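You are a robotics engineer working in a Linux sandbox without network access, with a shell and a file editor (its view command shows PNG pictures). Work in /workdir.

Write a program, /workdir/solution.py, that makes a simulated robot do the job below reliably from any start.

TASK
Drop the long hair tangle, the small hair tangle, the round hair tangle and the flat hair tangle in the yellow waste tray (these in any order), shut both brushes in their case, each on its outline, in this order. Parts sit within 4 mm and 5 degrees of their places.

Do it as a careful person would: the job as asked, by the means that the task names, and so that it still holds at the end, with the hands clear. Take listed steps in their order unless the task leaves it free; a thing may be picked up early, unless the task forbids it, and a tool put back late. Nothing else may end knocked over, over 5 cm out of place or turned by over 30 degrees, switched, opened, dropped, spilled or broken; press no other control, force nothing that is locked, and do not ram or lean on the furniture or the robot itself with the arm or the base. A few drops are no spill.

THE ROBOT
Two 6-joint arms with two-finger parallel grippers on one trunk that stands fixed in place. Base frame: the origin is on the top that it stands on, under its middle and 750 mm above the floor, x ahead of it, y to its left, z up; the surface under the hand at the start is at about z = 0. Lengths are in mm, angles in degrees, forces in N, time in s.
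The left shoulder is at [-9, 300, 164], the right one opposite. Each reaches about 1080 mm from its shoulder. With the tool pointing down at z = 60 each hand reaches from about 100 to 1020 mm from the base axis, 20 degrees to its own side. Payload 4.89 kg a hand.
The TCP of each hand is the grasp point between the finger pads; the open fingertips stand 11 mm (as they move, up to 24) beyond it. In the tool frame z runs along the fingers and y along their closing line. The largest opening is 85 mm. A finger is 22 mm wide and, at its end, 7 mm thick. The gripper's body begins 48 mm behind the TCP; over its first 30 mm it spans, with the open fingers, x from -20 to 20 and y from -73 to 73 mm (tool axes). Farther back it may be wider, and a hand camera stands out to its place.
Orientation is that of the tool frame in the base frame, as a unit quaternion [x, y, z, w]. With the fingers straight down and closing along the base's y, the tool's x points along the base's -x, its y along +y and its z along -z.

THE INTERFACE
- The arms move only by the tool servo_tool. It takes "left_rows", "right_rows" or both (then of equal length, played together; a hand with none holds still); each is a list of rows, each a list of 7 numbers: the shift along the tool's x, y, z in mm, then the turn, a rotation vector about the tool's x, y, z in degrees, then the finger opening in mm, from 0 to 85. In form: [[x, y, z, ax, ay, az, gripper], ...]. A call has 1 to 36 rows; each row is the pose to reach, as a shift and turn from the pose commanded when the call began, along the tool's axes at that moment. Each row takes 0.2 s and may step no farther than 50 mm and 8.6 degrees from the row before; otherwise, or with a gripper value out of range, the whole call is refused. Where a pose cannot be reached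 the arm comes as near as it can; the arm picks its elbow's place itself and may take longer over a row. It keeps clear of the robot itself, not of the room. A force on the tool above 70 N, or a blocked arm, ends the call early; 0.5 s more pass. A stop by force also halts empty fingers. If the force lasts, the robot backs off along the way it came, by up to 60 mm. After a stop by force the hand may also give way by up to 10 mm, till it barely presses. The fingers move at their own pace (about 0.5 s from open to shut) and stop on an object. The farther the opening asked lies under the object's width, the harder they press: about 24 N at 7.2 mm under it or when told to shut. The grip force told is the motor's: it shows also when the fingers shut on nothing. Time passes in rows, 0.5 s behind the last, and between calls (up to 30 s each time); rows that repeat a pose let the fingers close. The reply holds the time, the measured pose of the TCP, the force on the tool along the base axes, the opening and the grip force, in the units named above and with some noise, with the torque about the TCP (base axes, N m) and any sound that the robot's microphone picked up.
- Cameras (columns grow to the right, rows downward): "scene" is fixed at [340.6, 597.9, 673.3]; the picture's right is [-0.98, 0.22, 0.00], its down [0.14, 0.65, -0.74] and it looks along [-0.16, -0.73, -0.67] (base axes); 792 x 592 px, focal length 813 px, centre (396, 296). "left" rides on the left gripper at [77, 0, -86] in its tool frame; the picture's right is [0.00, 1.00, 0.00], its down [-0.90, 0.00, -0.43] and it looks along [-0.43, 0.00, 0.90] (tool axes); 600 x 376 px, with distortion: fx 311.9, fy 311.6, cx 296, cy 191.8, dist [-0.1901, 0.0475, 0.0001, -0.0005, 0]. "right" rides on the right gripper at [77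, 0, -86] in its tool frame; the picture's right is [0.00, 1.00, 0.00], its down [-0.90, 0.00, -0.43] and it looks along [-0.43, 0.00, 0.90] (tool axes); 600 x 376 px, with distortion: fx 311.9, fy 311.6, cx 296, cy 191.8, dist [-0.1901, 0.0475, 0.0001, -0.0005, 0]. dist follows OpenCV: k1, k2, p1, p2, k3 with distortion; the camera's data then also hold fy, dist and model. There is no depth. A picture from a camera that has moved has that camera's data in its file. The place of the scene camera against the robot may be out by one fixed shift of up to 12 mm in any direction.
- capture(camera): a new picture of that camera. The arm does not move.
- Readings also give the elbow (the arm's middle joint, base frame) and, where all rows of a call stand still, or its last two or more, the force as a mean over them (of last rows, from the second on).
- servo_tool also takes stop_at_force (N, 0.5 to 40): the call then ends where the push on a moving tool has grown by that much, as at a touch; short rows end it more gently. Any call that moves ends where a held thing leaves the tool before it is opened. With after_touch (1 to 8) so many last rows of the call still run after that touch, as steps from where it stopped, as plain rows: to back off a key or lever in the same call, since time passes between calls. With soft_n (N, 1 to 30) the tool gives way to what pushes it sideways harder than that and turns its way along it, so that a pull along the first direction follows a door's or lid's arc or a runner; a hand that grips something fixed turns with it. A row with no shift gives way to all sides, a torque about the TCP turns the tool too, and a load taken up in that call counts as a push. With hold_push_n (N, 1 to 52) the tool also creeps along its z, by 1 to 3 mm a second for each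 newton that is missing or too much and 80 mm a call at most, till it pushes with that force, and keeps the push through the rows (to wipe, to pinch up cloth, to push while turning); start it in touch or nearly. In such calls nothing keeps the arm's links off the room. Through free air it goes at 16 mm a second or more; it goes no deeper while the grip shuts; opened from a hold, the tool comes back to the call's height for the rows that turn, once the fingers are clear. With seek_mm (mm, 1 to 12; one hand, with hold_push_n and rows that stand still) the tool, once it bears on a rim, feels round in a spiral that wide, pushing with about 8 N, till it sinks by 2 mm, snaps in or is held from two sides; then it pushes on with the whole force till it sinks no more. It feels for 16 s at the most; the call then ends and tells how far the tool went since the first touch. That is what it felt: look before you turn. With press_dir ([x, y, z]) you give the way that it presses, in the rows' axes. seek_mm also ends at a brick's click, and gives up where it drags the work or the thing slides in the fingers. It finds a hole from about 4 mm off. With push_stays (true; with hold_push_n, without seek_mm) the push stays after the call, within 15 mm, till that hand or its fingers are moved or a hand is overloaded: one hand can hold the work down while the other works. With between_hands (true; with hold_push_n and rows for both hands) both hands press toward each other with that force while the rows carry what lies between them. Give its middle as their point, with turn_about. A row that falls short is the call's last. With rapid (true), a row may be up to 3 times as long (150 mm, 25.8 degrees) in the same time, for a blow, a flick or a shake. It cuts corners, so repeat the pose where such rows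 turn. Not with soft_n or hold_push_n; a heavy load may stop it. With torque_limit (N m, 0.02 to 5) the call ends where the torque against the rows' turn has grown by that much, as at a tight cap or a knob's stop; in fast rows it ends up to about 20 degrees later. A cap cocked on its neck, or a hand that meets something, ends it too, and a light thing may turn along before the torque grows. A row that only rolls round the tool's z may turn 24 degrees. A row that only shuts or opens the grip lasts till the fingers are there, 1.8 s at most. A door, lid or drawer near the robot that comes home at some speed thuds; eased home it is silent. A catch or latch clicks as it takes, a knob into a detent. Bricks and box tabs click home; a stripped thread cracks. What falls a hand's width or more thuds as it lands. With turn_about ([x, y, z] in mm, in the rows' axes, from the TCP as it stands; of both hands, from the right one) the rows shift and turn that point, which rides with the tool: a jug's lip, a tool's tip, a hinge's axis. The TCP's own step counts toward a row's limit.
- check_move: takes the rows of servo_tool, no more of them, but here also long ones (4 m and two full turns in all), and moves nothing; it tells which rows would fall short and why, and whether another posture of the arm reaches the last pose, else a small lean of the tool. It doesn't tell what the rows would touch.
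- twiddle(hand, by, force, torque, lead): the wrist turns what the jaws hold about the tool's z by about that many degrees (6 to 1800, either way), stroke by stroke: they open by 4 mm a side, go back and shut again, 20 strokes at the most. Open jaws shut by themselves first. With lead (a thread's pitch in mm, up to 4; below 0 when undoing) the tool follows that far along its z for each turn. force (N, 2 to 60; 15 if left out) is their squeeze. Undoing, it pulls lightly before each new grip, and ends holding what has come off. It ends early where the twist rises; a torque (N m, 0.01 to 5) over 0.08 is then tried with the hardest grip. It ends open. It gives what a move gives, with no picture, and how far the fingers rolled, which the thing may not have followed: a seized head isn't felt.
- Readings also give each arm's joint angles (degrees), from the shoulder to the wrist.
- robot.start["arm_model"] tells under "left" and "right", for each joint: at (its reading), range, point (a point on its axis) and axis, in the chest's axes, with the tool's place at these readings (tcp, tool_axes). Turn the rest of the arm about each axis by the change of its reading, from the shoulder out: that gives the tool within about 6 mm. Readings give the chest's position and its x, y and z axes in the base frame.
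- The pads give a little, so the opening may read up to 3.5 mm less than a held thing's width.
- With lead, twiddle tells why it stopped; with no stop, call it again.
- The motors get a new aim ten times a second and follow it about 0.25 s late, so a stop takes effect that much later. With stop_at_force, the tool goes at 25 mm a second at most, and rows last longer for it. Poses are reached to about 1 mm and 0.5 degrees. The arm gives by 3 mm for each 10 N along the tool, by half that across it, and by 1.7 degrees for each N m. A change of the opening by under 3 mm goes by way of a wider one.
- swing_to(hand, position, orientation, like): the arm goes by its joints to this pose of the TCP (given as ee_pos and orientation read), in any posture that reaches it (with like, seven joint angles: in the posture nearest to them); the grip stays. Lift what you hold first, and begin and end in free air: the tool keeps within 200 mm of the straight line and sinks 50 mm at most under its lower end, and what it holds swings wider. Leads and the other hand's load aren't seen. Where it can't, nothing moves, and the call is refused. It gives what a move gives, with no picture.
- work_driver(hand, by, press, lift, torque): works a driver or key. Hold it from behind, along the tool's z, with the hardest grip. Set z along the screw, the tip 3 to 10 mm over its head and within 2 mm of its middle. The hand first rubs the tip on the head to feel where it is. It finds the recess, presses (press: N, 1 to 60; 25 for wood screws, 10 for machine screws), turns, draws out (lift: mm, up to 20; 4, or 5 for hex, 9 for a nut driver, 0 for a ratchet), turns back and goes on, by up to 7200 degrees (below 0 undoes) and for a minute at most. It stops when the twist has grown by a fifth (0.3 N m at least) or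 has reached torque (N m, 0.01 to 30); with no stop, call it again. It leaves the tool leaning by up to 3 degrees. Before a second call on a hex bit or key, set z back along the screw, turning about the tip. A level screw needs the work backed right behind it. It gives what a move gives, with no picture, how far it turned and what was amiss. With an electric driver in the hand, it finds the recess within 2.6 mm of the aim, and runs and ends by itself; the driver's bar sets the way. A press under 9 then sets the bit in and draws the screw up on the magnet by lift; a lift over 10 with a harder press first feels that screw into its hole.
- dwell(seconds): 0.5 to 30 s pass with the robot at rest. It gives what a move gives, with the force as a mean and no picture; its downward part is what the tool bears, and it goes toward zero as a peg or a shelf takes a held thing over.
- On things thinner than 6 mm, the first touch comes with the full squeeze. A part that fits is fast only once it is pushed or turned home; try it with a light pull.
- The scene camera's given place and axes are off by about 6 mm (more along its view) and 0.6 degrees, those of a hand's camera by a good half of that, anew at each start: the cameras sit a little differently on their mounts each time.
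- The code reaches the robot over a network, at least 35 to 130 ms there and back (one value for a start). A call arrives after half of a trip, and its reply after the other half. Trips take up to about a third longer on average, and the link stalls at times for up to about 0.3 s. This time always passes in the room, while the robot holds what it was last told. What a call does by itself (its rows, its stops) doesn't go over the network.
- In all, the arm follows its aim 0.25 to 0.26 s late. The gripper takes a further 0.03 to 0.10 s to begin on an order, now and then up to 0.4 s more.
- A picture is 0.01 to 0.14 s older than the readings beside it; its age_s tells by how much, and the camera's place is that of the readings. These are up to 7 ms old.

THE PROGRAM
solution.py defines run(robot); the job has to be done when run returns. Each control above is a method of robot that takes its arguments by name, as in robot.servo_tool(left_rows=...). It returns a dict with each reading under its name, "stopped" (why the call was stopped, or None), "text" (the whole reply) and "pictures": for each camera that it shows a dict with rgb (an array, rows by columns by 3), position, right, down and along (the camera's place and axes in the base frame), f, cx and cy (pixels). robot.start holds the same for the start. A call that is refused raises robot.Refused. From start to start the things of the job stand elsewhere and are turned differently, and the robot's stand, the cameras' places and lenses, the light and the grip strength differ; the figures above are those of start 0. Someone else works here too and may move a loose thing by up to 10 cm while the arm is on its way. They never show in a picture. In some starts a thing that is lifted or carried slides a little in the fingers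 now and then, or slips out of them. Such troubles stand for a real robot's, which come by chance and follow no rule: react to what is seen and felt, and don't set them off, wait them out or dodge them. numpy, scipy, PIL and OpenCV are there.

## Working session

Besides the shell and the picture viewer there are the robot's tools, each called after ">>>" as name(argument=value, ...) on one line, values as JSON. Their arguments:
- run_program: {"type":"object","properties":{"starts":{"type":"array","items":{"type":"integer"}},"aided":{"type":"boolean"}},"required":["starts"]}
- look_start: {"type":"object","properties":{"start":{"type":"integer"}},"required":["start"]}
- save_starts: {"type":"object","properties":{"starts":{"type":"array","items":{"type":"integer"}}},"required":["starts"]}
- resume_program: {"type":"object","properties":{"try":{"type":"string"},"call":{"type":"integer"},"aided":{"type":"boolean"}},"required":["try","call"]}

Start 0 reads:
clock: 0.0
left_ee_pos: [473.8, 26.7, 325.0]
left_orientation: [0.0, 1.0, 0.0, 0.0]
left_wrist_force: [-0.5, -0.2, -0.5]
left_moment: [0.02, 0.0, -0.02]
left_grip_width: 85.3
left_gripper_force: 0.1
left_joint angles: [29.9, 8.6, 0.0, 84.0, 92.5, 90.0, 29.9]
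left_elbow: [109.9, 379.6, 583.9]
right_ee_pos: [388.2, -481.9, 284.9]
right_orientation: [0.0, 1.0, 0.0, 0.0]
right_wrist_force: [-0.5, -0.1, 0.0]
right_moment: [0.02, 0.02, 0.0]
right_grip_width: 85.3
right_gripper_force: 0.2
right_joint angles: [-34.3, -25.9, 0.0, 118.7, 92.9, 90.0, -34.3]
right_elbow: [-86.8, -307.5, 545.2]
chest position: [0.1, -0.3, 164.0]
chest axes: [[1.0, -0.0002, 0.0], [0.0002, 1.0, 0.0], [0.0, 0.0, 1.0]]
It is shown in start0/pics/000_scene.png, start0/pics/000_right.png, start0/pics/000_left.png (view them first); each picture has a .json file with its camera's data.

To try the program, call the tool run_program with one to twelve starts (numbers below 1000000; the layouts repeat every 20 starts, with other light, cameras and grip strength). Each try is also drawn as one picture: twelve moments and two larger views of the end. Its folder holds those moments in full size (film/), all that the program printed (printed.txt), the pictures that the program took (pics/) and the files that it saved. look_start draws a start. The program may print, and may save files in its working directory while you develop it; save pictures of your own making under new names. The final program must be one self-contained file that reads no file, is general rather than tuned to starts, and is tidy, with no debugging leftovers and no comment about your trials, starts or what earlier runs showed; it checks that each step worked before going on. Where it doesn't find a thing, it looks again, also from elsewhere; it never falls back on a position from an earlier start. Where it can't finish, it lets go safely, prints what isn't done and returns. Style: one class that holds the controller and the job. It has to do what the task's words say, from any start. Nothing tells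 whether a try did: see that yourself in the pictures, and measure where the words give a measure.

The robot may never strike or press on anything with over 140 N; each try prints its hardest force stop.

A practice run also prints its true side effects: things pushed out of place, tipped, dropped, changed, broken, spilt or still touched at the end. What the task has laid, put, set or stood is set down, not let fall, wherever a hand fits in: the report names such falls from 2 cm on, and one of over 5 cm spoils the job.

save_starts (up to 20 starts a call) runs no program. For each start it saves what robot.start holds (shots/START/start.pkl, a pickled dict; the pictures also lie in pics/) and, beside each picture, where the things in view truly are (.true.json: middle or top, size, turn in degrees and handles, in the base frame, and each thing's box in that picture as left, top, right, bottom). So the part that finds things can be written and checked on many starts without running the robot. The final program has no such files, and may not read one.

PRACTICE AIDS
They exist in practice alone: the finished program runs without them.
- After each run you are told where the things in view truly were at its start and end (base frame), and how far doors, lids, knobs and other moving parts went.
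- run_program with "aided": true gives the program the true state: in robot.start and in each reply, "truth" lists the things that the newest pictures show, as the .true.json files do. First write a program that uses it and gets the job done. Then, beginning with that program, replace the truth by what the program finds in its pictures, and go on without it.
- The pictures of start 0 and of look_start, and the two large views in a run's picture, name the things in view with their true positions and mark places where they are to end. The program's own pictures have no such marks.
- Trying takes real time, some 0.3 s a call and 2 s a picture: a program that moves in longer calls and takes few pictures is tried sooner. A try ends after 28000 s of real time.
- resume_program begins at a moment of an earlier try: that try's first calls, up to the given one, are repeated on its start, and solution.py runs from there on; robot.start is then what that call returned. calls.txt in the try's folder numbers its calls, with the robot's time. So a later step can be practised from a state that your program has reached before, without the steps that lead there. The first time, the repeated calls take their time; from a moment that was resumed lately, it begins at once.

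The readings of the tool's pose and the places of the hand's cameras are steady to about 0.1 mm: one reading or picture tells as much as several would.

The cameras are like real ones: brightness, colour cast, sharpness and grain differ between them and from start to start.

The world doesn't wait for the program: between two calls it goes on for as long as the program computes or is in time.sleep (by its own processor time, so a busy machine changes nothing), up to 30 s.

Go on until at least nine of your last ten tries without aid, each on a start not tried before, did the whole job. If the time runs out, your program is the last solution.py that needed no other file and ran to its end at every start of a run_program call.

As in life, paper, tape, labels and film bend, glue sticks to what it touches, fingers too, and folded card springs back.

```bash
cd /workdir; ls -laR . | head -50; cat start0/pics/*.json; nproc; free -g; python3 -c "import cv2, numpy, scipy; print(cv2.__version__, numpy.__version__, scipy.__version__)"
```

```text
.:
total 16
drwxr-xr-x  4 agent agent 4096 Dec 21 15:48 .
drwxr-xr-x 22 root  root  4096 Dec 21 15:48 ..
drwxr-xr-x  2 agent agent 4096 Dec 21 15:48 pics
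drwxr-xr-x  3 agent agent 4096 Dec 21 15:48 start0

./pics:
total 8
drwxr-xr-x 2 agent agent 4096 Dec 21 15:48 .
drwxr-xr-x 4 agent agent 4096 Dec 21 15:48 ..

./start0:
total 12
drwxr-xr-x 3 agent agent 4096 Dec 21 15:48 .
drwxr-xr-x 4 agent agent 4096 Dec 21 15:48 ..
drwxr-xr-x 2 agent agent 4096 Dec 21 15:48 pics

./start0/pics:
total 1024
drwxr-xr-x 2 agent agent   4096 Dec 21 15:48 .
drwxr-xr-x 3 agent agent   4096 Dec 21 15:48 ..
-rw-r--r-- 1 agent agent    269 Jan  1  1970 000_left.json
-rw-r--r-- 1 agent agent 243492 Jan  1  1970 000_left.png
-rw-r--r-- 1 agent agent    271 Jan  1  1970 000_right.json
-rw-r--r-- 1 agent agent 244238 Jan  1  1970 000_right.png
-rw-r--r-- 1 agent agent    194 Jan  1  1970 000_scene.json
-rw-r--r-- 1 agent agent 535543 Jan  1  1970 000_scene.png
{"position": [396.5, 26.4, 411.4], "right": [0.0008, 1.0, 0.0003], "down": [0.9019, -0.0009, 0.432], "along": [0.432, -0.0001, -0.9019], "f": 311.9, "cx": 296.0, "cy": 191.8, "fy": 311.6, "dist": [-0.1901, 0.0475, 0.0001, -0.0005, 0], "model": "radial", "age_s": 0.019}{"position": [312.2, -481.3, 371.5], "right": [0.0013, 1.0, 0.0004], "down": [0.902, -0.0013, 0.4317], "along": [0.4317, -0.0002, -0.902], "f": 311.9, "cx": 296.0, "cy": 191.8, "fy": 311.6, "dist": [-0.1901, 0.0475, 0.0001, -0.0005, 0], "model": "radial", "age_s": 0.033}{"position": [340.6, 597.9, 673.3], "right": [-0.9766, 0.2151, 0.0], "down": [0.1435, 0.6515, -0.745], "along": [-0.1603, -0.7275, -0.6671], "f": 813.3, "cx": 396.0, "cy": 296.0, "age_s": 0.039}2
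               total        used        free      shared  buff/cache   available
Mem:               3           0           3           0           0           3
Swap:              0           0           0
4.12.0 2.3.5 1.16.1
```

View /workdir/start0/pics/000_scene.png

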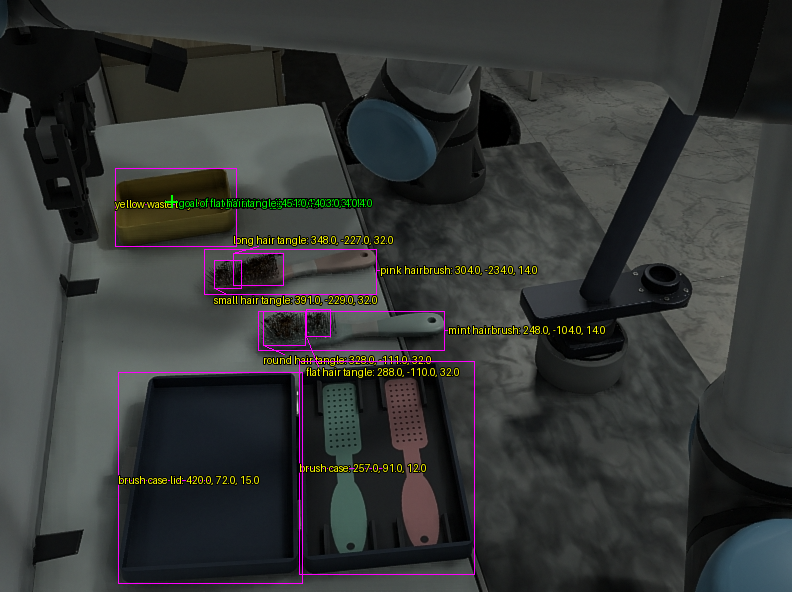

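View /workdir/start0/pics/000_left.png

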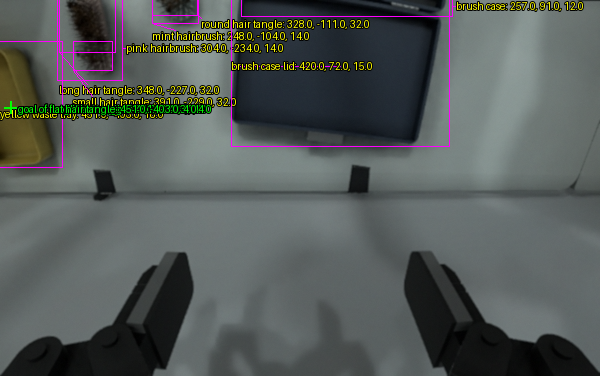

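View /workdir/start0/pics/000_right.png

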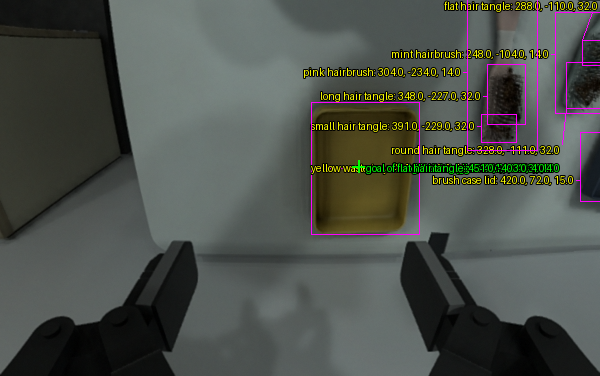

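>>> save_starts(starts=[0,1,2,3,4,5,6,7,8,9,10,11,12,13,14,15,16,17,18,19])

```text
shots/0: start.pkl, pics/000_scene.true.json, pics/000_right.true.json, pics/000_left.true.json
shots/1: start.pkl, pics/000_scene.true.json, pics/000_right.true.json, pics/000_left.true.json
shots/2: start.pkl, pics/000_scene.true.json, pics/000_right.true.json, pics/000_left.true.json
shots/3: start.pkl, pics/000_scene.true.json, pics/000_right.true.json, pics/000_left.true.json
shots/4: start.pkl, pics/000_scene.true.json, pics/000_right.true.json, pics/000_left.true.json
shots/5: start.pkl, pics/000_scene.true.json, pics/000_right.true.json, pics/000_left.true.json
shots/6: start.pkl, pics/000_scene.true.json, pics/000_right.true.json, pics/000_left.true.json
shots/7: start.pkl, pics/000_scene.true.json, pics/000_right.true.json, pics/000_left.true.json
shots/8: start.pkl, pics/000_scene.true.json, pics/000_right.true.json, pics/000_left.true.json
shots/9: start.pkl, pics/000_scene.true.json, pics/000_right.true.json, pics/000_left.true.json
shots/10: start.pkl, pics/000_scene.true.json, pics/000_right.true.json, pics/000_left.true.json
shots/11: start.pkl, pics/000_scene.true.json, pics/000_right.true.json, pics/000_left.true.json
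shots/12: start.pkl, pics/000_scene.true.json, pics/000_right.true.json, pics/000_left.true.json
shots/13: start.pkl, pics/000_scene.true.json, pics/000_right.true.json, pics/000_left.true.json
shots/14: start.pkl, pics/000_scene.true.json, pics/000_right.true.json, pics/000_left.true.json
shots/15: start.pkl, pics/000_scene.true.json, pics/000_right.true.json, pics/000_left.true.json
shots/16: start.pkl, pics/000_scene.true.json, pics/000_right.true.json, pics/000_left.true.json
shots/17: start.pkl, pics/000_scene.true.json, pics/000_right.true.json, pics/000_left.true.json
shots/18: start.pkl, pics/000_scene.true.json, pics/000_right.true.json, pics/000_left.true.json
shots/19: start.pkl, pics/000_scene.true.json, pics/000_right.true.json, pics/000_left.true.json
```

```bash
cd /workdir; ls -R shots/0; cat shots/0/pics/000_scene.true.json; echo; python3 -c "
import pickle
d=pickle.load(open('shots/0/start.pkl','rb'))
for k,v in d.items():
    if k=='pictures':
        for c,p in v.items(): print(c,{a:(b if a!='rgb' else b.shape) for a,b in p.items()})
    else: print(k,repr(v))
"
```

```text
shots/0:
pics
start.pkl

shots/0/pics:
000_left.json
000_left.png
000_left.true.json
000_right.json
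000_right.png
000_right.true.json
000_scene.json
000_scene.png
000_scene.true.json
{"time_s": 0.0, "things": [{"name": "long hair tangle", "centre": [348.0, -227.0, 32.0], "corners": [[371.0, -215.0, 28.0], [367.0, -212.0, 31.0], [325.0, -231.0, 32.0], [334.0, -244.0, 31.0]], "top_z": 38.0, "box": [233, 253, 283, 285]}, {"name": "waste tray", "top": [451.0, -403.0, 4.0], "size": [114.0, 154.0], "yaw": -88.0}, {"name": "small hair tangle", "centre": [391.0, -229.0, 32.0], "corners": [[396.0, -215.0, 30.0], [392.0, -214.0, 30.0], [385.0, -243.0, 30.0], [388.0, -244.0, 30.0]], "top_z": 36.0, "box": [214, 260, 241, 288]}, {"name": "round hair tangle", "centre": [328.0, -111.0, 32.0], "corners": [[344.0, -113.0, 32.0], [331.0, -95.0, 29.0], [311.0, -101.0, 32.0], [320.0, -130.0, 28.0]], "top_z": 38.0, "box": [263, 311, 305, 345]}, {"name": "flat hair tangle", "centre": [288.0, -110.0, 32.0], "corners": [[293.0, -100.0, 32.0], [288.0, -96.0, 31.0], [283.0, -123.0, 29.0], [287.0, -123.0, 30.0]], "top_z": 36.0, "box": [306, 309, 330, 336]}, {"name": "brush case", "centre": [257.0, 91.0, 12.0], "size": [158.0, 236.0, 24.0], "yaw": 173.0, "tilt": 0, "foot_top_z": [0.0, 24.0], "box": [299, 361, 474, 574]}, {"name": "mint hairbrush", "centre": [248.0, -104.0, 14.0], "size": [224.0, 48.0, 29.0], "yaw": -5.0, "tilt": 0, "foot_top_z": [0.0, 29.0], "box": [258, 311, 444, 350]}, {"name": "pink hairbrush", "centre": [304.0, -234.0, 14.0], "size": [224.0, 48.0, 29.0], "yaw": 4.0, "tilt": 0, "foot_top_z": [0.0, 29.0], "box": [204, 249, 376, 294]}, {"name": "yellow waste tray", "centre": [451.0, -403.0, 18.0], "size": [120.0, 160.0, 35.0], "yaw": -88.0, "tilt": 0, "foot_top_z": [0.0, 35.0], "box": [115, 168, 236, 246]}, {"name": "brush case lid", "centre": [420.0, 72.0, 15.0], "handles": [[503.0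, 62.0, 32.0]], "moves": "turns", "axis": [0.12, 0.99, 0.0], "pivot": [337.0, 81.0, 24.0], "now": 176.0, "shut_open": [0.0, 176.0], "box": [118, 372, 302, 583]}]}
stopped None
text 'clock: 0.0\nleft_ee_pos: [473.8, 26.7, 325.0]\nleft_orientation: [0.0, 1.0, 0.0, 0.0]\nleft_wrist_force: [-0.5, -0.2, -0.5]\nleft_moment: [0.02, 0.0, -0.02]\nleft_grip_width: 85.3\nleft_gripper_force: 0.1\nleft_joint angles: [29.9, 8.6, 0.0, 84.0, 92.5, 90.0, 29.9]\nleft_elbow: [109.9, 379.6, 583.9]\nright_ee_pos: [388.2, -481.9, 284.9]\nright_orientation: [0.0, 1.0, 0.0, 0.0]\nright_wrist_force: [-0.5, -0.1, 0.0]\nright_moment: [0.02, 0.02, 0.0]\nright_grip_width: 85.3\nright_gripper_force: 0.2\nright_joint angles: [-34.3, -25.9, 0.0, 118.7, 92.9, 90.0, -34.3]\nright_elbow: [-86.8, -307.5, 545.2]\nchest position: [0.1, -0.3, 164.0]\nchest axes: [[1.0, -0.0002, 0.0], [0.0002, 1.0, 0.0], [0.0, 0.0, 1.0]]'
clock 0.0
left_ee_pos [473.8, 26.7, 325.0]
left_orientation [0.0, 1.0, 0.0, 0.0]
left_wrist_force [-0.5, -0.2, -0.5]
left_moment [0.02, 0.0, -0.02]
left_grip_width 85.3
left_gripper_force 0.1
left_joint angles [29.9, 8.6, 0.0, 84.0, 92.5, 90.0, 29.9]
left_elbow [109.9, 379.6, 583.9]
right_ee_pos [388.2, -481.9, 284.9]
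right_orientation [0.0, 1.0, 0.0, 0.0]
right_wrist_force [-0.5, -0.1, 0.0]
right_moment [0.02, 0.02, 0.0]
right_grip_width 85.3
right_gripper_force 0.2
right_joint angles [-34.3, -25.9, 0.0, 118.7, 92.9, 90.0, -34.3]
right_elbow [-86.8, -307.5, 545.2]
chest position [0.1, -0.3, 164.0]
chest axes [[1.0, -0.0002, 0.0], [0.0002, 1.0, 0.0], [0.0, 0.0, 1.0]]
scene {'position': array([340.6, 597.9, 673.3]), 'right': array([-0.9766,  0.2151,  0.    ]), 'down': array([ 0.1435,  0.6515, -0.745 ]), 'along': array([-0.1603, -0.7275, -0.6671]), 'f': 813.3, 'cx': 396.0, 'cy': 296.0, 'age_s': 0.039, 'rgb': (592, 792, 3)}
right {'position': array([ 312.2, -481.3,  371.5]), 'right': array([1.3e-03, 1.0e+00, 4.0e-04]), 'down': array([ 0.902 , -0.0013,  0.4317]), 'along': array([ 4.317e-01, -2.000e-04, -9.020e-01]), 'f': 311.9, 'cx': 296.0, 'cy': 191.8, 'fy': 311.6, 'dist': array([-1.901e-01,  4.750e-02,  1.000e-04, -5.000e-04,  0.000e+00]), 'model': 'radial', 'age_s': 0.033, 'rgb': (376, 600, 3)}
left {'position': array([396.5,  26.4, 411.4]), 'right': array([8.e-04, 1.e+00, 3.e-04]), 'down': array([ 9.019e-01, -9.000e-04,  4.320e-01]), 'along': array([ 4.320e-01, -1.000e-04, -9.019e-01]), 'f': 311.9, 'cx': 296.0, 'cy': 191.8, 'fy': 311.6, 'dist': array([-1.901e-01,  4.750e-02,  1.000e-04, -5.000e-04,  0.000e+00]), 'model': 'radial', 'age_s': 0.019, 'rgb': (376, 600, 3)}
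arm_model {'left': {'at': [29.94, 8.56, 0.0, 83.96, 92.55, 89.99, 29.93], 'range': [[-170.0, 170.0], [-95.0, 112.0], [0.0, 0.0], [2.0, 164.0], [-66.0, 273.0], [-170.0, 170.0], [-175.0, 175.0]], 'point': [[60.0, 420.0, 0.0], [-8.9, 300.4, 0.0], [-8.9, 300.4, 0.0], [111.3, 382.4, 420.3], [450.7, 186.9, 403.1], [387.3, 76.9, 403.1], [474.0, 26.9, 303.1]], 'axis': [[0.0, 0.0, -1.0], [0.4991, 0.8666, 0.0], [0.0, 0.0, 0.0], [0.4991, 0.8666, 0.0], [-0.4991, -0.8666, 0.0], [0.8666, -0.4991, 0.0004], [-0.0003, 0.0004, 1.0]], 'slides': [False, False, False, False, False, False, False], 'tcp': [474.0, 26.9, 161.1], 'tool_axes': [[-1.0, 0.0001, -0.0003], [0.0001, 1.0, -0.0004], [0.0003, -0.0004, -1.0]]}, 'right': {'at': [-34.3, -25.88, 0.0, 118.74, 92.87, 90.0, -34.29], 'range': [[-170.0, 170.0], [-95.0, 112.0], [0.0, 0.0], [2.0, 164.0], [-66.0, 273.0], [-170.0, 170.0], [-175.0, 175.0]], 'point': [[60.0, -420.0, 0.0], [137.8, -306.0, 0.0], [137.8, -306.0, 0.0], [-89.3, -309.7, 382.4], [234.1, -530.3, 362.9], [305.7, -425.4, 362.9], [388.3, -481.8, 262.9]], 'axis': [[0.0, 0.0, 1.0], [0.5636, 0.8261, 0.0], [0.0, 0.0, 0.0], [0.5636, 0.8261, 0.0], [-0.5636, -0.8261, 0.0], [-0.8261, 0.5636, -0.0002], [0.0001, -0.0001, -1.0]], 'slides': [False, False, False, False, False, False, False], 'tcp': [388.3, -481.8, 120.8], 'tool_axes': [[-1.0, 0.0003, -0.0001], [0.0003, 1.0, -0.0001], [0.0001, -0.0001, -1.0]]}}
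```

```bash
cd /workdir; mkdir -p v; python3 -c "
import cv2,numpy as np
for g in range(4):
    ims=[cv2.imread(f'shots/{i}/pics/000_scene.png') for i in range(g*6,min(20,g*6+6))]
    while len(ims)<6: ims.append(np.zeros_like(ims[0]))
    for i,im in enumerate(ims): cv2.putText(im,str(g*6+i),(10,30),0,1,(0,255,255),2)
    cv2.imwrite(f'v/scenes{g}.png',np.vstack([np.hstack(ims[:2]),np.hstack(ims[2:4]),np.hstack(ims[4:])]))
"
```

```text
(no output)
```

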